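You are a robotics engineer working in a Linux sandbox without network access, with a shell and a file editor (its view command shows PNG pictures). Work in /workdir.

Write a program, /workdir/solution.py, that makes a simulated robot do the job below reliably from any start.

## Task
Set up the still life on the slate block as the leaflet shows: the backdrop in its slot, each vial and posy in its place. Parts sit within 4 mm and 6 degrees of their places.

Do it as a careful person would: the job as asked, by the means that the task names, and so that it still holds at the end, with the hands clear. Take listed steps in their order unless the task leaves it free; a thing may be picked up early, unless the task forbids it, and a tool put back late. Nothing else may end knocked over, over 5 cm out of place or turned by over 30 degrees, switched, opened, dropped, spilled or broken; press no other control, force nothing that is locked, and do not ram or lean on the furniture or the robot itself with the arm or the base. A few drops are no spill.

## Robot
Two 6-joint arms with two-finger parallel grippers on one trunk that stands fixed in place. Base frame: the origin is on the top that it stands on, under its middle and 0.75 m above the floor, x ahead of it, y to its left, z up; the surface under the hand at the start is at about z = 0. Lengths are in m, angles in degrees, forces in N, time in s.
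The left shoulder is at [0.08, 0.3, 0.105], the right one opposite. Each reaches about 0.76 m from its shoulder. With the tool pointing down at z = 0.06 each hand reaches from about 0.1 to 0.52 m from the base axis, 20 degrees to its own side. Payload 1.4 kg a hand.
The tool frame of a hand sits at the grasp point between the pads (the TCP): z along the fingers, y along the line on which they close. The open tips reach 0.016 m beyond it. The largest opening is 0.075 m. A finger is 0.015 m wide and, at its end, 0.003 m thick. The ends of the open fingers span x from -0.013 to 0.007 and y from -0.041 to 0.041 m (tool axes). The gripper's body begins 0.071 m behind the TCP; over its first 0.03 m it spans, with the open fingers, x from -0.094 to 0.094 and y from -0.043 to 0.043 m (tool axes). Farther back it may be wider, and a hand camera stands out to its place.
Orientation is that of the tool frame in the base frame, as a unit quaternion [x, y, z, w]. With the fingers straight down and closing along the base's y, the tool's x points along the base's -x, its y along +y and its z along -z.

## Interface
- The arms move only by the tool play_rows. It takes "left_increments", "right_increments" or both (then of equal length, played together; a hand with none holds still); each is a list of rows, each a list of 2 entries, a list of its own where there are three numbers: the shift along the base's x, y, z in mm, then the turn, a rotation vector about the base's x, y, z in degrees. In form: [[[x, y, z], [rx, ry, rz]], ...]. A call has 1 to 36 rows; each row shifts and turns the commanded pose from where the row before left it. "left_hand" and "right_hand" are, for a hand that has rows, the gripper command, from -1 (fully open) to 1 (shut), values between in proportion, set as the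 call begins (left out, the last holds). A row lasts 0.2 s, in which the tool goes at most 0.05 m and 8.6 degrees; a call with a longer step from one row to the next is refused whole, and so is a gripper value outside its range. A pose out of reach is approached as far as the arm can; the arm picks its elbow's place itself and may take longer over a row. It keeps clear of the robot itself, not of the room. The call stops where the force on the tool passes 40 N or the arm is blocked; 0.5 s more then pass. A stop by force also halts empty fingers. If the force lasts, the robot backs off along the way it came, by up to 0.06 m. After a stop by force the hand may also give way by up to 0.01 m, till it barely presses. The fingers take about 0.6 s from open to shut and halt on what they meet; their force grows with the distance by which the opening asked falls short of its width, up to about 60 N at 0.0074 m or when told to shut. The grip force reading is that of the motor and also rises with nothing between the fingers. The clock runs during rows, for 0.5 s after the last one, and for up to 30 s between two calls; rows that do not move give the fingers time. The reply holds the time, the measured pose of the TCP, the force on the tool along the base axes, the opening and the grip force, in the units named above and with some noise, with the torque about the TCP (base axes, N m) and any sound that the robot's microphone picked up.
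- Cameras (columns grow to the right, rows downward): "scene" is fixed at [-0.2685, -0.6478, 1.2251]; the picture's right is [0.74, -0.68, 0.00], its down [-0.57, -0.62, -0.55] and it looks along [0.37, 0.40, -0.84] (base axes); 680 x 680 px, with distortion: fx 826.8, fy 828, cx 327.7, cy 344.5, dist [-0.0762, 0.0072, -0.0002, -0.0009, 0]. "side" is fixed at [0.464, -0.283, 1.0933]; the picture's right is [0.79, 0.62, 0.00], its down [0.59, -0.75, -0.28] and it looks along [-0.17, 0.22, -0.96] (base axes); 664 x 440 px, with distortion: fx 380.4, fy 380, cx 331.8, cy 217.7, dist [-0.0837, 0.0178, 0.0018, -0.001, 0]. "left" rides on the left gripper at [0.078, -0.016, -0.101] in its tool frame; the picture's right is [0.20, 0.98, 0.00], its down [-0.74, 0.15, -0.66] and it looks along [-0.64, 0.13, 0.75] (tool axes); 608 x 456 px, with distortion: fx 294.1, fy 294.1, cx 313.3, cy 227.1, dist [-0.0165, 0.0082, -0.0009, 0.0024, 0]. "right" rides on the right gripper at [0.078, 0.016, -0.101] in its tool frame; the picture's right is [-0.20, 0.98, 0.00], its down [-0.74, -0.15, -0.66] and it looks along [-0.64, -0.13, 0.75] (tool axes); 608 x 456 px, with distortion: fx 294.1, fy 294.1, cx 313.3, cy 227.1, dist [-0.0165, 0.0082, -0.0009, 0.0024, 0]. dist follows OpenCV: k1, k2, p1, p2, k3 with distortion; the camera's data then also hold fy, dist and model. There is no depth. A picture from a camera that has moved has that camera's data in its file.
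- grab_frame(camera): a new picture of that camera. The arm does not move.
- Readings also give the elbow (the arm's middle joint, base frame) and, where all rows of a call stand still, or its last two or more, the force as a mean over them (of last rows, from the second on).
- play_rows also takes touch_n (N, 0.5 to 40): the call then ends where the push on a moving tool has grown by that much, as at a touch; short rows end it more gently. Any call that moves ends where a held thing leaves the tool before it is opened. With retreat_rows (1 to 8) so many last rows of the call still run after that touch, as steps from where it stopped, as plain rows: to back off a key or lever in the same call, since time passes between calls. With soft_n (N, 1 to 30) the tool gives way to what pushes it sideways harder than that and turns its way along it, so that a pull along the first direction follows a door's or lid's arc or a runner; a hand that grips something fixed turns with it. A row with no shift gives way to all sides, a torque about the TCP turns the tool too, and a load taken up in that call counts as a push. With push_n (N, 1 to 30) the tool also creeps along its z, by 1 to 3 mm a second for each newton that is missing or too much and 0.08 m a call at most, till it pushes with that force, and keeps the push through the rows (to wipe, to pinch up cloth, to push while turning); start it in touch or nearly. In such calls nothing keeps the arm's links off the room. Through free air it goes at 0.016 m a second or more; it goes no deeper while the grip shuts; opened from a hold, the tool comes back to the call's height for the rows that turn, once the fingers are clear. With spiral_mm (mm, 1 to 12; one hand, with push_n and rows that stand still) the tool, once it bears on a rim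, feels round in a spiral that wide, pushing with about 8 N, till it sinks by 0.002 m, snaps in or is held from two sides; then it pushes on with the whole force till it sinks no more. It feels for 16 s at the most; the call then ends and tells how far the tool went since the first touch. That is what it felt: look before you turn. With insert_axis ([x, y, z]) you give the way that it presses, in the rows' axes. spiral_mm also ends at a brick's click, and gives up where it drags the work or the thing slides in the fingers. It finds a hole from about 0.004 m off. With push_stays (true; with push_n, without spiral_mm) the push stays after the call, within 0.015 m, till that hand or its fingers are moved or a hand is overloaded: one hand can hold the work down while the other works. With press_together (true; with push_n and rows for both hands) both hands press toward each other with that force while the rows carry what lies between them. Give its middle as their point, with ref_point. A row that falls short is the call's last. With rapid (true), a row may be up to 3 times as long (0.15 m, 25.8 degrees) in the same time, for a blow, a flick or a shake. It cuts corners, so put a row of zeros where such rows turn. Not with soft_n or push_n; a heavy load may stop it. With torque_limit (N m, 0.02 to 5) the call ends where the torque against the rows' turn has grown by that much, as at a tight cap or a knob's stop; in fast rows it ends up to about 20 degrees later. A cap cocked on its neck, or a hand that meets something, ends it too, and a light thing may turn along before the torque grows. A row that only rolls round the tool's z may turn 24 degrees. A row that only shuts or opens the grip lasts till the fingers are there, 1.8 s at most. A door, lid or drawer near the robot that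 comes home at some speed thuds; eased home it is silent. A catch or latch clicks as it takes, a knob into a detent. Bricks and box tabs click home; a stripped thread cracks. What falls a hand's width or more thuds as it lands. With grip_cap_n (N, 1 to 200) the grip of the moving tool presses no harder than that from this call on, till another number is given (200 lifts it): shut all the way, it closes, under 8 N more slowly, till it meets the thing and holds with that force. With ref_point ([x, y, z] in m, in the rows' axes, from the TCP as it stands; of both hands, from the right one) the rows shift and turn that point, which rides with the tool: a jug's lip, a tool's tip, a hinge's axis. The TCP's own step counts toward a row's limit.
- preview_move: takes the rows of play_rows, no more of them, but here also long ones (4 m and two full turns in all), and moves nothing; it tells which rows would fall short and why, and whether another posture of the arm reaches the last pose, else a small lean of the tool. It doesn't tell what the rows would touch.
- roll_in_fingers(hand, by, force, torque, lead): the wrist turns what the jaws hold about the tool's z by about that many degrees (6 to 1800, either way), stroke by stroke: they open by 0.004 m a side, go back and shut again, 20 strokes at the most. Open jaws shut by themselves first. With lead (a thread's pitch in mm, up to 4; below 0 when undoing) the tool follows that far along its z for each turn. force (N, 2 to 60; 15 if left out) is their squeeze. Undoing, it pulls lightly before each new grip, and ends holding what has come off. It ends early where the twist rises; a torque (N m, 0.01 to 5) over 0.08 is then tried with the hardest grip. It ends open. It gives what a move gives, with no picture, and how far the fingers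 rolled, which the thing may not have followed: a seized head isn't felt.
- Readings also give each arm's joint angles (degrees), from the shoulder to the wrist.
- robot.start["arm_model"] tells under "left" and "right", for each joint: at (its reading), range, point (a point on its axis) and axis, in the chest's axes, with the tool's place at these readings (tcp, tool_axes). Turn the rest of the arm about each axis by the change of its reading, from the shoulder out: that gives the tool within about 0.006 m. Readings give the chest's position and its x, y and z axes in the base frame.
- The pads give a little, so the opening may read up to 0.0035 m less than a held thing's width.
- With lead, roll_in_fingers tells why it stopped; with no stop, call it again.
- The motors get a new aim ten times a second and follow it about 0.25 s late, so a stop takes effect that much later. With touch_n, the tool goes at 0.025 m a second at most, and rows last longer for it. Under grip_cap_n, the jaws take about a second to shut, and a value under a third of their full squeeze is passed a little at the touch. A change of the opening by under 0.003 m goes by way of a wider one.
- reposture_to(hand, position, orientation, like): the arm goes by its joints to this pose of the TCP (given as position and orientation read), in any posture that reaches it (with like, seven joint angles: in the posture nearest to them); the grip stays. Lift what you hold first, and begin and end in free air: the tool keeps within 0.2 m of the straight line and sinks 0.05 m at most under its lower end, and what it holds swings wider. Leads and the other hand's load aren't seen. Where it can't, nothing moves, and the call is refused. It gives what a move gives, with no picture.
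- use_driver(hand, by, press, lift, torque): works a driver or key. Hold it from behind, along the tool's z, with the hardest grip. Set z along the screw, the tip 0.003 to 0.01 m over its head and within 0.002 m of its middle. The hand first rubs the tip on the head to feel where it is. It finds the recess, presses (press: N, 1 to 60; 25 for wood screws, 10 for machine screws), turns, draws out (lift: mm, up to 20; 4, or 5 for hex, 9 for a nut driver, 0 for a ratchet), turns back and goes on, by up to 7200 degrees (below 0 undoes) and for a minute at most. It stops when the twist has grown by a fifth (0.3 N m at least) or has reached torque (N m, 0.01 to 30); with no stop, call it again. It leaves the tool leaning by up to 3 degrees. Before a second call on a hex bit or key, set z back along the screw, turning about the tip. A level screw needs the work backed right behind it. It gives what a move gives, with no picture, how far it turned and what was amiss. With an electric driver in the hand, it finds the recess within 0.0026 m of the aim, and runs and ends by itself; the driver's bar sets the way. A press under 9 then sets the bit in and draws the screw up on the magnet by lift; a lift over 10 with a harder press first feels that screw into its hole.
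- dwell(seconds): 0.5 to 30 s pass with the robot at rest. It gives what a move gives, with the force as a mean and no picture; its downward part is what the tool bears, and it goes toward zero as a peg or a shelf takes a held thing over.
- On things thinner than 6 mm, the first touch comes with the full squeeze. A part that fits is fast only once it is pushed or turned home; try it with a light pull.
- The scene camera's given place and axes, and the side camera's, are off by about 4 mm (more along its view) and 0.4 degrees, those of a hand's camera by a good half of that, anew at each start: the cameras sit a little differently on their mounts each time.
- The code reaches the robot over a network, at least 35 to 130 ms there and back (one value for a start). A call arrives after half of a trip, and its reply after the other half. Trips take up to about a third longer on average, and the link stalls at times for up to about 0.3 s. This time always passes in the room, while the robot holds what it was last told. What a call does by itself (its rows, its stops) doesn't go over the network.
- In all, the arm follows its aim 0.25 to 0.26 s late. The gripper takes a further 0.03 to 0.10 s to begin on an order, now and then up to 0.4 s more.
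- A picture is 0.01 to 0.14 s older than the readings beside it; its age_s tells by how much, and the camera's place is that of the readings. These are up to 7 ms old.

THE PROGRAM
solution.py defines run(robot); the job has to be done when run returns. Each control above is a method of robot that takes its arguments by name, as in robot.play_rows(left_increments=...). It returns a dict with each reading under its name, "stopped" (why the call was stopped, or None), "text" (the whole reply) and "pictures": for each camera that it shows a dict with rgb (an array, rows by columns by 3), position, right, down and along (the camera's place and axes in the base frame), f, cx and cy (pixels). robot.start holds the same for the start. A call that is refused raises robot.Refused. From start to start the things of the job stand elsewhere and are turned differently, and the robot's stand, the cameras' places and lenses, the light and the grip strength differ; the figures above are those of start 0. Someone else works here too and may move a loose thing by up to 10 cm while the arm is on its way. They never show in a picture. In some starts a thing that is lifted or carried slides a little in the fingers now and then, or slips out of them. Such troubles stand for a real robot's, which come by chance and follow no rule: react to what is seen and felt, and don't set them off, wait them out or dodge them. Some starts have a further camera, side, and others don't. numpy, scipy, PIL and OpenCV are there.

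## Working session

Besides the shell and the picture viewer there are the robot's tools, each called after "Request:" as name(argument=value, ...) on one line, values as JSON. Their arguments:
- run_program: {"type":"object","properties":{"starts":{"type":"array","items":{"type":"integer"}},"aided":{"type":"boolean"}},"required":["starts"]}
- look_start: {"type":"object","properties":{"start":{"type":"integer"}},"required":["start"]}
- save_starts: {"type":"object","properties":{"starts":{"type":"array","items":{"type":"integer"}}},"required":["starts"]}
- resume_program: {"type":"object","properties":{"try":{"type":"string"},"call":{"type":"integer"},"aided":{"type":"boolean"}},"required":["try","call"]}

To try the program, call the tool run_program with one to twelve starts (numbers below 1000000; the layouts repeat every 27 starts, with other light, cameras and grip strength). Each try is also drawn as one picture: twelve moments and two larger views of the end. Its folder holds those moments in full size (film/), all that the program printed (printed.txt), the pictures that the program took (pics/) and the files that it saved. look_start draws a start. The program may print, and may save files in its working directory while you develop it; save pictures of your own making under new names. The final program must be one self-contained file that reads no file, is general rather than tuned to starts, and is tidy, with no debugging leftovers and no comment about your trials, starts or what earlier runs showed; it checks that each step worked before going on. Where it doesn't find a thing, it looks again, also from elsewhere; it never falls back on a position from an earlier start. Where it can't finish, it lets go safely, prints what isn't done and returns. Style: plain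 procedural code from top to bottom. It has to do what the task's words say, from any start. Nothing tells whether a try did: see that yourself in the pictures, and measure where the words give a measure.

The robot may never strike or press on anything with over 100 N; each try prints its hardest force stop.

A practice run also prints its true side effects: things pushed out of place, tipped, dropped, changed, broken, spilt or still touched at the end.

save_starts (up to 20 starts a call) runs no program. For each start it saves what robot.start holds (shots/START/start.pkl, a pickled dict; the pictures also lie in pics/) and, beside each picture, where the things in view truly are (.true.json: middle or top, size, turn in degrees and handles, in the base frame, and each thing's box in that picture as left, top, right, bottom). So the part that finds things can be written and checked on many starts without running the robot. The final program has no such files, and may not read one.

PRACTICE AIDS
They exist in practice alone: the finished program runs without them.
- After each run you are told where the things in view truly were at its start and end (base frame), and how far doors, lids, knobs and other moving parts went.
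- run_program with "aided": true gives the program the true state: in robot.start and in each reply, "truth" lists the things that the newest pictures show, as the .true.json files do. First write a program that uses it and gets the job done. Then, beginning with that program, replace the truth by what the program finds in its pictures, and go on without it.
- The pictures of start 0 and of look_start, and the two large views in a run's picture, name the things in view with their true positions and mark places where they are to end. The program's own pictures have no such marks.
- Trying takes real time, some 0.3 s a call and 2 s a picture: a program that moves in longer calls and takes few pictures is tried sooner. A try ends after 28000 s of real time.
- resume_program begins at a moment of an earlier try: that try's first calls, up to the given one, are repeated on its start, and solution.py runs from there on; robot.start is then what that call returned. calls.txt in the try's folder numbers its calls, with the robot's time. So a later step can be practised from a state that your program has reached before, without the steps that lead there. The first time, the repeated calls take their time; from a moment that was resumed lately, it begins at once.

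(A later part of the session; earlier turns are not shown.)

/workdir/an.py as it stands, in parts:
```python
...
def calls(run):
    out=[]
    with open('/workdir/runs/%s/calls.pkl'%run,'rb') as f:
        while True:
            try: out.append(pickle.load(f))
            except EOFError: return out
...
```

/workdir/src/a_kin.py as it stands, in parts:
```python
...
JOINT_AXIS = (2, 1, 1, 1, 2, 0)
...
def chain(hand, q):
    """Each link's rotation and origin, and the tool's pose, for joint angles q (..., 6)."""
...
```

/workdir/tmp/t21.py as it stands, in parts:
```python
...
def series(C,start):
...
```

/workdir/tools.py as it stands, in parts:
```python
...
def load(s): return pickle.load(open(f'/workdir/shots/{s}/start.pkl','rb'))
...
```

```bash
cd /workdir && cat > tmp/t23.py <<'EOF'
__name__='x'
exec(open('/workdir/tmp/t21.py').read())
def jac(h,q):
    R,P,T=chain(h,q); A=np.array([R[k][:,JOINT_AXIS[k]] for k in range(6)]); return np.c_[np.cross(A,T[:3,3]-np.array(P)),A]
for run,st in(('009_start10',10),('009_start4',4),('008_start2',2)):
    C=calls(run) if st!=10 else [c for c in calls('009_start10') if c[0]<=77]+calls('010_start10')
    E=[];T=[]
    for n,h,qs,q,a,rd,kw,o in series(C,load(st)):
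        if 'push_n' in kw: break
        E.append(q-qs[-1]); T.append(jac(h,q)@np.r_[o.get(h+'_mean force',o[h+'_contact_force']),o[h+'_ft_torque']])
        if st==10 and 131<n<139: print(n,np.degrees(E[-1]),T[-1],o.get(h+'_mean force'))
    E=np.array(E);T=np.array(T)
    for k in range(6):
        p=np.polyfit(E[:,k],T[:,k],1); print(run,k+1,p,np.corrcoef(E[:,k],T[:,k])[0,1].round(2),T[:,k].std().round(2),np.degrees(E[:,k].std()).round(2))
C=calls('010_start10')
for c in C:
    if c[3].get('truth'):
        print(c[0],[(t['name'][:8],t['centre'],t['yaw']) for t in c[3]['truth'] if t['name'] in('slate block','medium glass vial','backdrop board')])
print([t for t in C[-1][3]['truth']][:3])
EOF
python tmp/t23.py | cut -c1-700; python -c "import mujoco" 
```

```text
132 [-0.2  -0.51 -0.61  0.71  0.1   0.81] [-0.15 -1.07 -0.78  0.05  0.08  0.1 ] None
133 [-0.09 -0.9  -0.65 -0.1   0.42  1.45] [-0.49 -1.56 -1.35 -0.07  0.05  0.18] None
134 [-0.15 -0.78 -1.55  0.73  0.78  1.06] [-0.25 -1.98 -1.18  0.29  0.24  0.3 ] None
135 [-0.21 -0.95 -2.11  1.2   1.27  1.07] [-1.03 -2.11 -2.18 -0.42  0.07  0.17] None
136 [-0.32 -1.19 -1.94  0.97  1.29  1.44] [0.01 0.01 0.06 0.04 0.02 0.01] [-0.19, -0.1, -0.11]
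137 [-0.35 -1.16 -1.98  1.04  1.31  1.38] [-0.09 -0.02 -0.04 -0.01 -0.01  0.03] [0.11, -0.11, 0.14]
138 [ 0.29  0.1  -0.03  0.36 -0.94  0.03] [1.02 0.53 1.04 0.65 0.07 0.18] None
009_start10 1 [24.94  0.05] 0.26 0.34 0.21
009_start10 2 [22.62  0.07] 0.4 0.41 0.41
009_start10 3 [36.07  0.1 ] 0.6 0.5 0.48
009_start10 4 [-2.88  0.13] -0.1 0.26 0.51
009_start10 5 [2.01 0.01] 0.15 0.13 0.54
009_start10 6 [2.69 0.02] 0.34 0.06 0.47
009_start4 1 [3.32 0.05] 0.1 0.22 0.38
009_start4 2 [8.69 0.01] 0.26 0.24 0.42
009_start4 3 [29.93  0.06] 0.51 0.39 0.38
009_start4 4 [-6.39  0.1 ] -0.28 0.25 0.61
009_start4 5 [-2.4   0.01] -0.21 0.11 0.55
009_start4 6 [1.85 0.01] 0.3 0.05 0.5
008_start2 1 [10.75  0.01] 0.26 0.18 0.25
008_start2 2 [7.34 0.02] 0.18 0.26 0.38
008_start2 3 [33.26  0.08] 0.73 0.39 0.49
008_start2 4 [-7.4  0.1] -0.32 0.24 0.6
008_start2 5 [-0.17  0.01] -0.01 0.12 0.54
008_start2 6 [ 1.83 -0.  ] 0.3 0.05 0.51
78 [('slate bl', [0.392, -0.129, 0.015], -101.0), ('backdrop', [0.422, -0.136, 0.145], -101.0), ('medium g', [0.265, -0.217, 0.036], 162.0)]
79 [('slate bl', [0.392, -0.129, 0.015], -101.0), ('backdrop', [0.422, -0.136, 0.143], -101.0), ('medium g', [0.265, -0.217, 0.036], 162.0)]
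80 [('slate bl', [0.392, -0.129, 0.015], -101.0), ('backdrop', [0.423, -0.135, 0.131], -101.0), ('medium g', [0.265, -0.217, 0.036], 162.0)]
81 [('slate bl', [0.392, -0.129, 0.015], -101.0), ('backdrop', [0.424, -0.135, 0.147], -102.0), ('medium g', [0.265, -0.217, 0.036], 162.0)]
82 [('slate bl', [0.392, -0.129, 0.015], -101.0), ('backdrop', [0.422, -0.135, 0.143], -101.0), ('medium g', [0.265, -0.217, 0.036], 162.0)]
83 [('slate bl', [0.392, -0.129, 0.015], -101.0), ('backdrop', [0.422, -0.135, 0.146], -101.0), ('medium g', [0.265, -0.217, 0.036], 162.0)]
84 [('slate bl', [0.392, -0.129, 0.015], -101.0), ('backdrop', [0.42, -0.135, 0.142], -101.0), ('medium g', [0.265, -0.217, 0.036], 162.0)]
85 [('slate bl', [0.392, -0.129, 0.015], -101.0), ('backdrop', [0.42, -0.134, 0.14], -101.0), ('medium g', [0.265, -0.217, 0.036], 162.0)]
86 [('slate bl', [0.392, -0.129, 0.015], -101.0), ('backdrop', [0.421, -0.134, 0.14], -101.0), ('medium g', [0.265, -0.217, 0.036], 162.0)]
87 [('slate bl', [0.392, -0.129, 0.015], -101.0), ('backdrop', [0.421, -0.134, 0.14], -101.0), ('medium g', [0.265, -0.217, 0.036], 162.0)]
88 [('slate bl', [0.392, -0.129, 0.015], -101.0), ('backdrop', [0.421, -0.134, 0.147], -101.0), ('medium g', [0.265, -0.217, 0.036], 162.0)]
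89 [('slate bl', [0.392, -0.129, 0.015], -101.0), ('backdrop', [0.422, -0.136, 0.144], -101.0), ('medium g', [0.265, -0.217, 0.036], 162.0)]
90 [('slate bl', [0.392, -0.129, 0.015], -101.0), ('backdrop', [0.423, -0.136, 0.141], -101.0), ('medium g', [0.265, -0.217, 0.036], 162.0)]
91 [('slate bl', [0.392, -0.129, 0.015], -101.0), ('backdrop', [0.423, -0.135, 0.133], -101.0), ('medium g', [0.265, -0.217, 0.036], 162.0)]
92 [('slate bl', [0.392, -0.129, 0.015], -101.0), ('backdrop', [0.424, -0.135, 0.145], -101.0), ('medium g', [0.265, -0.217, 0.036], 162.0)]
93 [('slate bl', [0.392, -0.129, 0.015], -101.0), ('backdrop', [0.421, -0.136, 0.144], -101.0), ('medium g', [0.265, -0.217, 0.036], 162.0)]
94 [('slate bl', [0.392, -0.129, 0.015], -101.0), ('backdrop', [0.42, -0.135, 0.141], -101.0), ('medium g', [0.265, -0.217, 0.036], 162.0)]
95 [('slate bl', [0.392, -0.129, 0.015], -101.0), ('backdrop', [0.42, -0.135, 0.14], -101.0), ('medium g', [0.265, -0.217, 0.036], 162.0)]
96 [('slate bl', [0.392, -0.129, 0.015], -101.0), ('backdrop', [0.421, -0.135, 0.14], -101.0), ('medium g', [0.265, -0.217, 0.036], 162.0)]
97 [('slate bl', [0.392, -0.129, 0.015], -101.0), ('backdrop', [0.421, -0.135, 0.14], -101.0), ('medium g', [0.265, -0.217, 0.036], 162.0)]
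98 [('slate bl', [0.392, -0.129, 0.015], -101.0), ('backdrop', [0.422, -0.135, 0.146], -101.0), ('medium g', [0.265, -0.217, 0.036], 162.0)]
99 [('slate bl', [0.392, -0.129, 0.015], -101.0), ('backdrop', [0.423, -0.135, 0.147], -101.0), ('medium g', [0.265, -0.217, 0.036], 162.0)]
100 [('slate bl', [0.392, -0.129, 0.015], -101.0), ('backdrop', [0.422, -0.135, 0.144], -101.0), ('medium g', [0.265, -0.217, 0.036], 162.0)]
101 [('slate bl', [0.392, -0.129, 0.015], -101.0), ('backdrop', [0.423, -0.135, 0.133], -101.0), ('medium g', [0.265, -0.217, 0.036], 162.0)]
102 [('slate bl', [0.392, -0.129, 0.015], -101.0), ('backdrop', [0.423, -0.135, 0.146], -101.0), ('medium g', [0.265, -0.217, 0.036], 162.0)]
103 [('slate bl', [0.392, -0.129, 0.015], -101.0), ('backdrop', [0.422, -0.135, 0.144], -101.0), ('medium g', [0.265, -0.217, 0.036], 162.0)]
104 [('slate bl', [0.392, -0.129, 0.015], -101.0), ('backdrop', [0.422, -0.134, 0.146], -101.0), ('medium g', [0.265, -0.217, 0.036], 162.0)]
105 [('slate bl', [0.392, -0.129, 0.015], -101.0), ('backdrop', [0.422, -0.134, 0.142], -101.0), ('medium g', [0.265, -0.217, 0.036], 162.0)]
106 [('slate bl', [0.392, -0.129, 0.015], -101.0), ('backdrop', [0.421, -0.134, 0.14], -101.0), ('medium g', [0.265, -0.217, 0.036], 162.0)]
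107 [('slate bl', [0.392, -0.129, 0.015], -101.0), ('backdrop', [0.421, -0.133, 0.14], -101.0), ('medium g', [0.265, -0.217, 0.036], 162.0)]
108 [('slate bl', [0.392, -0.129, 0.015], -101.0), ('backdrop', [0.424, -0.135, 0.134], -101.0), ('medium g', [0.265, -0.217, 0.036], 162.0)]
109 [('slate bl', [0.392, -0.129, 0.015], -101.0), ('backdrop', [0.423, -0.135, 0.146], -101.0), ('medium g', [0.265, -0.217, 0.036], 162.0)]
110 [('slate bl', [0.392, -0.129, 0.015], -101.0), ('backdrop', [0.422, -0.136, 0.147], -101.0), ('medium g', [0.265, -0.217, 0.036], 162.0)]
111 [('slate bl', [0.392, -0.129, 0.015], -101.0), ('backdrop', [0.422, -0.136, 0.141], -101.0), ('medium g', [0.265, -0.217, 0.036], 162.0)]
112 [('slate bl', [0.392, -0.129, 0.015], -101.0), ('backdrop', [0.42, -0.136, 0.14], -101.0), ('medium g', [0.265, -0.217, 0.036], 162.0)]
113 [('slate bl', [0.392, -0.129, 0.015], -101.0), ('backdrop', [0.421, -0.136, 0.14], -101.0), ('medium g', [0.265, -0.217, 0.036], 162.0)]
114 [('slate bl', [0.392, -0.129, 0.015], -101.0), ('backdrop', [0.423, -0.136, 0.133], -101.0), ('medium g', [0.265, -0.217, 0.036], 162.0)]
115 [('slate bl', [0.392, -0.129, 0.015], -101.0), ('backdrop', [0.423, -0.136, 0.145], -101.0), ('medium g', [0.265, -0.217, 0.036], 162.0)]
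116 [('slate bl', [0.392, -0.129, 0.015], -101.0), ('backdrop', [0.422, -0.133, 0.146], -101.0), ('medium g', [0.265, -0.217, 0.036], 162.0)]
117 [('slate bl', [0.392, -0.129, 0.015], -101.0), ('backdrop', [0.422, -0.133, 0.144], -101.0), ('medium g', [0.265, -0.217, 0.036], 162.0)]
118 [('slate bl', [0.392, -0.129, 0.015], -101.0), ('backdrop', [0.421, -0.133, 0.14], -101.0), ('medium g', [0.265, -0.217, 0.036], 162.0)]
119 [('slate bl', [0.392, -0.129, 0.015], -101.0), ('backdrop', [0.421, -0.133, 0.14], -101.0), ('medium g', [0.265, -0.217, 0.036], 162.0)]
120 [('slate bl', [0.392, -0.129, 0.015], -101.0), ('backdrop', [0.423, -0.133, 0.14], -101.0), ('medium g', [0.265, -0.217, 0.036], 162.0)]
121 [('slate bl', [0.392, -0.129, 0.015], -101.0), ('backdrop', [0.423, -0.133, 0.144], -101.0), ('medium g', [0.265, -0.217, 0.036], 162.0)]
122 [('slate bl', [0.392, -0.129, 0.015], -101.0), ('backdrop', [0.422, -0.137, 0.149], -101.0), ('medium g', [0.265, -0.217, 0.036], 162.0)]
123 [('slate bl', [0.392, -0.129, 0.015], -101.0), ('backdrop', [0.423, -0.137, 0.145], -101.0), ('medium g', [0.265, -0.217, 0.036], 162.0)]
124 [('slate bl', [0.392, -0.129, 0.015], -101.0), ('backdrop', [0.421, -0.136, 0.14], -101.0), ('medium g', [0.265, -0.217, 0.036], 162.0)]
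125 [('slate bl', [0.392, -0.129, 0.015], -101.0), ('backdrop', [0.423, -0.136, 0.134], -101.0), ('medium g', [0.265, -0.217, 0.036], 162.0)]
126 [('slate bl', [0.392, -0.129, 0.015], -101.0), ('backdrop', [0.423, -0.136, 0.145], -101.0), ('medium g', [0.265, -0.217, 0.036], 162.0)]
127 [('slate bl', [0.392, -0.129, 0.015], -101.0), ('backdrop', [0.422, -0.136, 0.146], -101.0), ('medium g', [0.265, -0.217, 0.036], 162.0)]
128 [('slate bl', [0.392, -0.129, 0.015], -101.0), ('backdrop', [0.421, -0.136, 0.14], -102.0), ('medium g', [0.265, -0.217, 0.036], 162.0)]
129 [('slate bl', [0.392, -0.129, 0.015], -101.0), ('backdrop', [0.421, -0.136, 0.14], -101.0), ('medium g', [0.265, -0.217, 0.036], 162.0)]
130 [('slate bl', [0.392, -0.129, 0.015], -101.0), ('backdrop', [0.421, -0.136, 0.14], -101.0), ('medium g', [0.265, -0.217, 0.036], 162.0)]
131 [('slate bl', [0.392, -0.129, 0.015], -101.0), ('backdrop', [0.423, -0.136, 0.14], -101.0), ('medium g', [0.265, -0.217, 0.036], 162.0)]
132 [('slate bl', [0.392, -0.129, 0.015], -101.0), ('backdrop', [0.422, -0.136, 0.141], -102.0), ('medium g', [0.265, -0.217, 0.036], 162.0)]
133 [('slate bl', [0.392, -0.129, 0.015], -101.0), ('backdrop', [0.423, -0.135, 0.14], -102.0), ('medium g', [0.265, -0.217, 0.036], 162.0)]
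134 [('slate bl', [0.392, -0.129, 0.015], -101.0), ('backdrop', [0.423, -0.134, 0.14], -102.0), ('medium g', [0.265, -0.217, 0.036], 162.0)]
135 [('slate bl', [0.392, -0.129, 0.015], -101.0), ('backdrop', [0.423, -0.134, 0.14], -101.0), ('medium g', [0.265, -0.217, 0.036], 162.0)]
136 [('slate bl', [0.392, -0.129, 0.015], -101.0), ('backdrop', [0.422, -0.134, 0.14], -101.0), ('medium g', [0.265, -0.217, 0.036], 162.0)]
137 [('slate bl', [0.392, -0.129, 0.015], -101.0), ('backdrop', [0.418, -0.133, 0.14], -101.0), ('medium g', [0.265, -0.217, 0.036], 162.0)]
138 [('slate bl', [0.392, -0.129, 0.015], -101.0), ('backdrop', [0.42, -0.135, 0.118], -101.0), ('medium g', [0.265, -0.217, 0.036], 162.0)]
139 [('slate bl', [0.392, -0.129, 0.015], -101.0), ('backdrop', [0.42, -0.135, 0.118], -101.0), ('medium g', [0.265, -0.217, 0.036], 162.0)]
140 [('slate bl', [0.392, -0.129, 0.015], -101.0), ('backdrop', [0.42, -0.135, 0.118], -101.0), ('medium g', [0.265, -0.217, 0.036], 162.0)]
141 [('slate bl', [0.392, -0.129, 0.015], -101.0), ('backdrop', [0.42, -0.135, 0.118], -101.0), ('medium g', [0.265, -0.217, 0.036], 162.0)]
142 [('slate bl', [0.392, -0.129, 0.015], -101.0), ('backdrop', [0.42, -0.135, 0.118], -101.0), ('medium g', [0.265, -0.217, 0.036], 162.0)]
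143 [('slate bl', [0.392, -0.129, 0.015], -101.0), ('backdrop', [0.42, -0.135, 0.118], -101.0), ('medium g', [0.265, -0.217, 0.036], 162.0)]
144 [('slate bl', [0.392, -0.129, 0.015], -101.0), ('backdrop', [0.42, -0.135, 0.118], -101.0), ('medium g', [0.265, -0.217, 0.036], 162.0)]
145 [('slate bl', [0.392, -0.129, 0.015], -101.0), ('backdrop', [0.42, -0.135, 0.118], -101.0), ('medium g', [0.265, -0.217, 0.036], 162.0)]
146 [('slate bl', [0.392, -0.129, 0.015], -101.0), ('backdrop', [0.42, -0.135, 0.118], -101.0), ('medium g', [0.265, -0.217, 0.036], 162.0)]
147 [('slate bl', [0.392, -0.129, 0.015], -101.0), ('backdrop', [0.42, -0.135, 0.118], -101.0), ('medium g', [0.265, -0.217, 0.036], 162.0)]
148 [('slate bl', [0.392, -0.129, 0.015], -101.0), ('backdrop', [0.42, -0.135, 0.118], -101.0), ('medium g', [0.265, -0.217, 0.036], 162.0)]
149 [('slate bl', [0.392, -0.129, 0.015], -101.0), ('backdrop', [0.42, -0.135, 0.118], -101.0), ('medium g', [0.265, -0.217, 0.036], 162.0)]
150 [('slate bl', [0.392, -0.129, 0.015], -101.0), ('backdrop', [0.42, -0.135, 0.118], -101.0), ('medium g', [0.265, -0.217, 0.036], 162.0)]
151 [('slate bl', [0.392, -0.129, 0.015], -101.0), ('backdrop', [0.42, -0.135, 0.118], -101.0), ('medium g', [0.266, -0.217, 0.036], 162.0)]
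152 [('slate bl', [0.392, -0.129, 0.015], -101.0), ('backdrop', [0.42, -0.135, 0.118], -101.0), ('medium g', [0.267, -0.217, 0.071], 162.0)]
153 [('slate bl', [0.392, -0.129, 0.015], -101.0), ('backdrop', [0.42, -0.135, 0.118], -101.0), ('medium g', [0.267, -0.217, 0.071], 162.0)]
154 [('slate bl', [0.392, -0.129, 0.015], -101.0), ('backdrop', [0.42, -0.135, 0.118], -101.0), ('medium g', [0.317, -0.187, 0.092], -57.0)]
155 [('slate bl', [0.392, -0.129, 0.015], -101.0), ('backdrop', [0.42, -0.135, 0.118], -101.0), ('medium g', [0.387, -0.064, 0.077], 79.0)]
156 [('slate bl', [0.392, -0.129, 0.015], -101.0), ('backdrop', [0.42, -0.135, 0.118], -101.0), ('medium g', [0.388, -0.064, 0.077], 79.0)]
157 [('slate bl', [0.392, -0.129, 0.015], -101.0), ('backdrop', [0.42, -0.135, 0.118], -101.0), ('medium g', [0.388, -0.064, 0.077], 79.0)]
158 [('slate bl', [0.392, -0.129, 0.015], -101.0), ('backdrop', [0.42, -0.135, 0.118], -101.0), ('medium g', [0.388, -0.064, 0.077], 79.0)]
159 [('slate bl', [0.392, -0.129, 0.015], -101.0), ('backdrop', [0.42, -0.135, 0.118], -101.0), ('medium g', [0.388, -0.064, 0.077], 79.0)]
160 [('slate bl', [0.392, -0.129, 0.015], -101.0), ('backdrop', [0.42, -0.135, 0.118], -101.0), ('medium g', [0.388, -0.063, 0.076], 79.0)]
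161 [('slate bl', [0.392, -0.129, 0.015], -101.0), ('backdrop', [0.42, -0.135, 0.118], -101.0), ('medium g', [0.387, -0.064, 0.071], 79.0)]
162 [('slate bl', [0.392, -0.129, 0.015], -101.0), ('backdrop', [0.42, -0.135, 0.118], -101.0), ('medium g', [0.386, -0.065, 0.069], 79.0)]
163 [('slate bl', [0.392, -0.129, 0.015], -101.0), ('backdrop', [0.42, -0.135, 0.118], -101.0), ('medium g', [0.387, -0.064, 0.069], 79.0)]
164 [('slate bl', [0.392, -0.129, 0.015], -101.0), ('backdrop', [0.42, -0.135, 0.118], -101.0), ('medium g', [0.388, -0.062, 0.065], 79.0)]
165 [('slate bl', [0.392, -0.129, 0.015], -101.0), ('backdrop', [0.42, -0.135, 0.118], -101.0), ('medium g', [0.389, -0.062, 0.065], 79.0)]
166 [('slate bl', [0.392, -0.129, 0.015], -101.0), ('backdrop', [0.419, -0.135, 0.118], -101.0), ('medium g', [0.388, -0.062, 0.062], 79.0)]
167 [('slate bl', [0.392, -0.129, 0.015], -101.0), ('backdrop', [0.419, -0.135, 0.118], -101.0), ('medium g', [0.389, -0.065, 0.073], 80.0)]
168 [('slate bl', [0.392, -0.129, 0.015], -101.0), ('backdrop', [0.419, -0.135, 0.118], -101.0), ('medium g', [0.388, -0.063, 0.074], 79.0)]
169 [('slate bl', [0.392, -0.129, 0.015], -101.0), ('backdrop', [0.419, -0.135, 0.118], -101.0), ('medium g', [0.387, -0.064, 0.07], 79.0)]
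170 [('slate bl', [0.392, -0.129, 0.015], -101.0), ('backdrop', [0.419, -0.135, 0.118], -101.0), ('medium g', [0.387, -0.064, 0.071], 79.0)]
171 [('slate bl', [0.392, -0.129, 0.015], -101.0), ('backdrop', [0.419, -0.135, 0.118], -101.0), ('medium g', [0.388, -0.064, 0.071], 79.0)]
172 [('slate bl', [0.392, -0.129, 0.015], -101.0), ('backdrop', [0.419, -0.135, 0.118], -101.0), ('medium g', [0.387, -0.064, 0.066], 79.0)]
173 [('slate bl', [0.392, -0.129, 0.015], -101.0), ('backdrop', [0.419, -0.135, 0.118], -101.0), ('medium g', [0.388, -0.063, 0.066], 79.0)]
174 [('slate bl', [0.392, -0.129, 0.015], -101.0), ('backdrop', [0.419, -0.135, 0.118], -101.0), ('medium g', [0.389, -0.062, 0.066], 79.0)]
175 [('slate bl', [0.392, -0.129, 0.015], -101.0), ('backdrop', [0.419, -0.135, 0.118], -101.0), ('medium g', [0.39, -0.064, 0.073], 80.0)]
176 [('slate bl', [0.392, -0.129, 0.015], -101.0), ('backdrop', [0.419, -0.135, 0.118], -101.0), ('medium g', [0.387, -0.061, 0.073], 79.0)]
177 [('slate bl', [0.392, -0.129, 0.015], -101.0), ('backdrop', [0.419, -0.135, 0.118], -101.0), ('medium g', [0.388, -0.061, 0.071], 79.0)]
178 [('slate bl', [0.392, -0.129, 0.015], -101.0), ('backdrop', [0.419, -0.135, 0.118], -101.0), ('medium g', [0.386, -0.063, 0.068], 79.0)]
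179 [('slate bl', [0.392, -0.129, 0.015], -101.0), ('backdrop', [0.419, -0.135, 0.118], -101.0), ('medium g', [0.386, -0.063, 0.068], 79.0)]
180 [('slate bl', [0.392, -0.129, 0.015], -101.0), ('backdrop', [0.419, -0.135, 0.118], -101.0), ('medium g', [0.388, -0.061, 0.065], 79.0)]
181 [('slate bl', [0.392, -0.129, 0.015], -101.0), ('backdrop', [0.419, -0.135, 0.118], -101.0), ('medium g', [0.388, -0.061, 0.065], 79.0)]
182 [('slate bl', [0.392, -0.129, 0.015], -101.0), ('backdrop', [0.419, -0.135, 0.118], -101.0), ('medium g', [0.388, -0.062, 0.062], 79.0)]
183 [('slate bl', [0.392, -0.129, 0.015], -101.0), ('backdrop', [0.419, -0.135, 0.118], -101.0), ('medium g', [0.389, -0.064, 0.073], 80.0)]
184 [('slate bl', [0.392, -0.129, 0.015], -101.0), ('backdrop', [0.419, -0.135, 0.118], -101.0), ('medium g', [0.388, -0.064, 0.073], 79.0)]
185 [('slate bl', [0.392, -0.129, 0.015], -101.0), ('backdrop', [0.419, -0.135, 0.118], -101.0), ('medium g', [0.387, -0.065, 0.071], 79.0)]
186 [('slate bl', [0.392, -0.129, 0.015], -101.0), ('backdrop', [0.419, -0.135, 0.118], -101.0), ('medium g', [0.385, -0.064, 0.07], 79.0)]
187 [('slate bl', [0.392, -0.129, 0.015], -101.0), ('backdrop', [0.419, -0.135, 0.118], -101.0), ('medium g', [0.386, -0.063, 0.07], 79.0)]
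188 [('slate bl', [0.392, -0.129, 0.015], -101.0), ('backdrop', [0.419, -0.135, 0.118], -101.0), ('medium g', [0.387, -0.062, 0.066], 79.0)]
189 [('slate bl', [0.392, -0.129, 0.015], -101.0), ('backdrop', [0.419, -0.135, 0.118], -101.0), ('medium g', [0.388, -0.062, 0.065], 79.0)]
190 [('slate bl', [0.392, -0.129, 0.015], -101.0), ('backdrop', [0.419, -0.135, 0.118], -101.0), ('medium g', [0.388, -0.062, 0.063], 80.0)]
191 [('slate bl', [0.392, -0.129, 0.015], -101.0), ('backdrop', [0.419, -0.135, 0.118], -101.0), ('medium g', [0.389, -0.065, 0.071], 80.0)]
192 [('slate bl', [0.392, -0.129, 0.015], -101.0), ('backdrop', [0.419, -0.135, 0.118], -101.0), ('medium g', [0.387, -0.062, 0.072], 80.0)]
193 [('slate bl', [0.392, -0.129, 0.015], -101.0), ('backdrop', [0.419, -0.135, 0.118], -101.0), ('medium g', [0.386, -0.062, 0.07], 80.0)]
194 [('slate bl', [0.392, -0.129, 0.015], -101.0), ('backdrop', [0.419, -0.135, 0.118], -101.0), ('medium g', [0.387, -0.061, 0.07], 79.0)]
195 [('slate bl', [0.392, -0.129, 0.015], -101.0), ('backdrop', [0.419, -0.135, 0.118], -101.0), ('medium g', [0.387, -0.06, 0.07], 80.0)]
196 [('slate bl', [0.392, -0.129, 0.015], -101.0), ('backdrop', [0.419, -0.135, 0.118], -101.0), ('medium g', [0.388, -0.061, 0.065], 80.0)]
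197 [('slate bl', [0.392, -0.129, 0.015], -101.0), ('backdrop', [0.419, -0.134, 0.118], -101.0), ('medium g', [0.388, -0.061, 0.064], 80.0)]
198 [('slate bl', [0.392, -0.129, 0.015], -101.0), ('backdrop', [0.419, -0.134, 0.118], -101.0), ('medium g', [0.389, -0.062, 0.062], 80.0)]
199 [('slate bl', [0.392, -0.129, 0.015], -101.0), ('backdrop', [0.419, -0.134, 0.118], -101.0), ('medium g', [0.389, -0.064, 0.071], 80.0)]
200 [('slate bl', [0.392, -0.129, 0.015], -101.0), ('backdrop', [0.419, -0.134, 0.118], -101.0), ('medium g', [0.385, -0.061, 0.073], 80.0)]
201 [('slate bl', [0.392, -0.129, 0.015], -101.0), ('backdrop', [0.419, -0.134, 0.118], -101.0), ('medium g', [0.385, -0.062, 0.072], 80.0)]
202 [('slate bl', [0.392, -0.129, 0.015], -101.0), ('backdrop', [0.419, -0.134, 0.118], -101.0), ('medium g', [0.384, -0.063, 0.068], 80.0)]
203 [('slate bl', [0.392, -0.129, 0.015], -101.0), ('backdrop', [0.419, -0.134, 0.118], -101.0), ('medium g', [0.384, -0.063, 0.069], 80.0)]
204 [('slate bl', [0.392, -0.129, 0.015], -101.0), ('backdrop', [0.419, -0.134, 0.118], -101.0), ('medium g', [0.386, -0.061, 0.066], 80.0)]
205 [('slate bl', [0.392, -0.129, 0.015], -101.0), ('backdrop', [0.419, -0.134, 0.118], -101.0), ('medium g', [0.388, -0.061, 0.065], 80.0)]
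206 [('slate bl', [0.392, -0.129, 0.015], -101.0), ('backdrop', [0.419, -0.134, 0.118], -101.0), ('medium g', [0.388, -0.062, 0.063], 80.0)]
207 [('slate bl', [0.392, -0.129, 0.015], -101.0), ('backdrop', [0.419, -0.134, 0.118], -101.0), ('medium g', [0.388, -0.065, 0.071], 81.0)]
208 [('slate bl', [0.392, -0.129, 0.015], -101.0), ('backdrop', [0.419, -0.134, 0.118], -101.0), ('medium g', [0.389, -0.065, 0.071], 80.0)]
209 [('slate bl', [0.392, -0.129, 0.015], -101.0), ('backdrop', [0.419, -0.134, 0.118], -101.0), ('medium g', [0.389, -0.063, 0.072], 80.0)]
210 [('slate bl', [0.392, -0.129, 0.015], -101.0), ('backdrop', [0.419, -0.134, 0.118], -101.0), ('medium g', [0.389, -0.065, 0.07], 80.0)]
211 [('slate bl', [0.392, -0.129, 0.015], -101.0), ('backdrop', [0.419, -0.134, 0.118], -101.0), ('medium g', [0.389, -0.065, 0.07], 80.0)]
212 [('slate bl', [0.392, -0.129, 0.015], -101.0), ('backdrop', [0.419, -0.134, 0.118], -101.0), ('medium g', [0.389, -0.064, 0.066], 80.0)]
213 [('slate bl', [0.392, -0.129, 0.015], -101.0), ('backdrop', [0.419, -0.134, 0.118], -101.0), ('medium g', [0.391, -0.063, 0.066], 80.0)]
214 [('slate bl', [0.392, -0.129, 0.015], -101.0), ('backdrop', [0.419, -0.134, 0.118], -101.0), ('medium g', [0.392, -0.064, 0.066], 80.0)]
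215 [('slate bl', [0.392, -0.129, 0.015], -101.0), ('backdrop', [0.419, -0.134, 0.118], -101.0), ('medium g', [0.395, -0.067, 0.073], 80.0)]
216 [('slate bl', [0.392, -0.129, 0.015], -101.0), ('backdrop', [0.419, -0.134, 0.118], -101.0), ('medium g', [0.388, -0.064, 0.072], 80.0)]
217 [('slate bl', [0.392, -0.129, 0.015], -101.0), ('backdrop', [0.419, -0.134, 0.118], -101.0), ('medium g', [0.387, -0.063, 0.071], 80.0)]
218 [('slate bl', [0.392, -0.129, 0.015], -101.0), ('backdrop', [0.419, -0.134, 0.118], -101.0), ('medium g', [0.387, -0.063, 0.071], 80.0)]
219 [('slate bl', [0.392, -0.129, 0.015], -101.0), ('backdrop', [0.419, -0.134, 0.118], -101.0), ('medium g', [0.387, -0.063, 0.071], 80.0)]
220 [('slate bl', [0.392, -0.129, 0.015], -101.0), ('backdrop', [0.418, -0.134, 0.118], -101.0), ('medium g', [0.388, -0.062, 0.065], 80.0)]
221 [('slate bl', [0.392, -0.129, 0.015], -101.0), ('backdrop', [0.418, -0.134, 0.118], -101.0), ('medium g', [0.388, -0.062, 0.062], 80.0)]
222 [('slate bl', [0.392, -0.129, 0.015], -101.0), ('backdrop', [0.418, -0.134, 0.118], -101.0), ('medium g', [0.389, -0.063, 0.07], 81.0)]
223 [('slate bl', [0.392, -0.129, 0.015], -101.0), ('backdrop', [0.418, -0.134, 0.118], -101.0), ('medium g', [0.391, -0.064, 0.072], 80.0)]
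224 [('slate bl', [0.392, -0.129, 0.015], -101.0), ('backdrop', [0.418, -0.134, 0.118], -101.0), ('medium g', [0.39, -0.064, 0.071], 80.0)]
225 [('slate bl', [0.392, -0.129, 0.015], -101.0), ('backdrop', [0.418, -0.134, 0.118], -101.0), ('medium g', [0.389, -0.062, 0.072], 80.0)]
226 [('slate bl', [0.392, -0.129, 0.015], -101.0), ('backdrop', [0.418, -0.134, 0.118], -101.0), ('medium g', [0.39, -0.061, 0.072], 80.0)]
227 [('slate bl', [0.392, -0.129, 0.015], -101.0), ('backdrop', [0.418, -0.134, 0.118], -101.0), ('medium g', [0.389, -0.061, 0.065], 80.0)]
228 [('slate bl', [0.392, -0.129, 0.015], -101.0), ('backdrop', [0.418, -0.134, 0.118], -101.0), ('medium g', [0.389, -0.061, 0.065], 80.0)]
229 [('slate bl', [0.392, -0.129, 0.015], -101.0), ('backdrop', [0.418, -0.134, 0.118], -101.0), ('medium g', [0.389, -0.061, 0.065], 81.0)]
230 [('slate bl', [0.392, -0.129, 0.015], -101.0), ('backdrop', [0.418, -0.134, 0.118], -101.0), ('medium g', [0.391, -0.064, 0.071], 81.0)]
231 [('slate bl', [0.392, -0.129, 0.015], -101.0), ('backdrop', [0.418, -0.134, 0.118], -101.0), ('medium g', [0.389, -0.064, 0.069], 80.0)]
232 [('slate bl', [0.392, -0.129, 0.015], -101.0), ('backdrop', [0.418, -0.134, 0.118], -101.0), ('medium g', [0.388, -0.061, 0.072], 80.0)]
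233 [('slate bl', [0.392, -0.129, 0.015], -101.0), ('backdrop', [0.418, -0.134, 0.118], -101.0), ('medium g', [0.388, -0.062, 0.069], 80.0)]
234 [('slate bl', [0.392, -0.129, 0.015], -101.0), ('backdrop', [0.418, -0.134, 0.118], -101.0), ('medium g', [0.388, -0.062, 0.063], 80.0)]
235 [('slate bl', [0.392, -0.129, 0.015], -101.0), ('backdrop', [0.418, -0.134, 0.118], -101.0), ('medium g', [0.388, -0.061, 0.062], 80.0)]
236 [('slate bl', [0.392, -0.129, 0.015], -101.0), ('backdrop', [0.418, -0.134, 0.118], -101.0), ('medium g', [0.388, -0.062, 0.059], 81.0)]
237 [('slate bl', [0.392, -0.129, 0.015], -101.0), ('backdrop', [0.418, -0.134, 0.118], -101.0), ('medium g', [0.389, -0.062, 0.053], 81.0)]
238 [('slate bl', [0.392, -0.129, 0.015], -101.0), ('backdrop', [0.418, -0.134, 0.118], -101.0), ('medium g', [0.389, -0.062, 0.049], 81.0)]
239 [('slate bl', [0.392, -0.129, 0.015], -101.0), ('backdrop', [0.418, -0.134, 0.118], -101.0), ('medium g', [0.389, -0.062, 0.044], 81.0)]
240 [('slate bl', [0.392, -0.129, 0.015], -101.0), ('backdrop', [0.418, -0.134, 0.118], -101.0), ('medium g', [0.387, -0.062, 0.044], 81.0)]
241 [('slate bl', [0.392, -0.129, 0.015], -101.0), ('backdrop', [0.418, -0.134, 0.118], -101.0), ('medium g', [0.387, -0.062, 0.044], 81.0)]
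242 [('slate bl', [0.392, -0.129, 0.015], -101.0), ('backdrop', [0.418, -0.134, 0.118], -101.0), ('medium g', [0.387, -0.062, 0.044], 81.0)]
243 [('slate bl', [0.392, -0.129, 0.015], -101.0), ('backdrop', [0.418, -0.134, 0.118], -101.0), ('medium g', [0.387, -0.062, 0.044], 81.0)]
[{'name': 'slate block', 'centre': [0.392, -0.129, 0.015], 'size': [0.22, 0.086, 0.03], 'yaw': -101.0, 'tilt': 0, 'foot_top_z': [0.0, 0.03]}, {'name': 'backdrop board', 'centre': [0.418, -0.134, 0.118], 'size': [0.18, 0.003, 0.22], 'yaw': -101.0, 'tilt': 3, 'foot_top_z': [0.008, 0.228]}, {'name': 'short glass vial', 'centre': [0.209, -0.085, 0.028], 'size': [0.02, 0.02, 0.056], 'yaw': -104.0, 'tilt': 0, 'foot_top_z': [0.0, 0.056]}]
```

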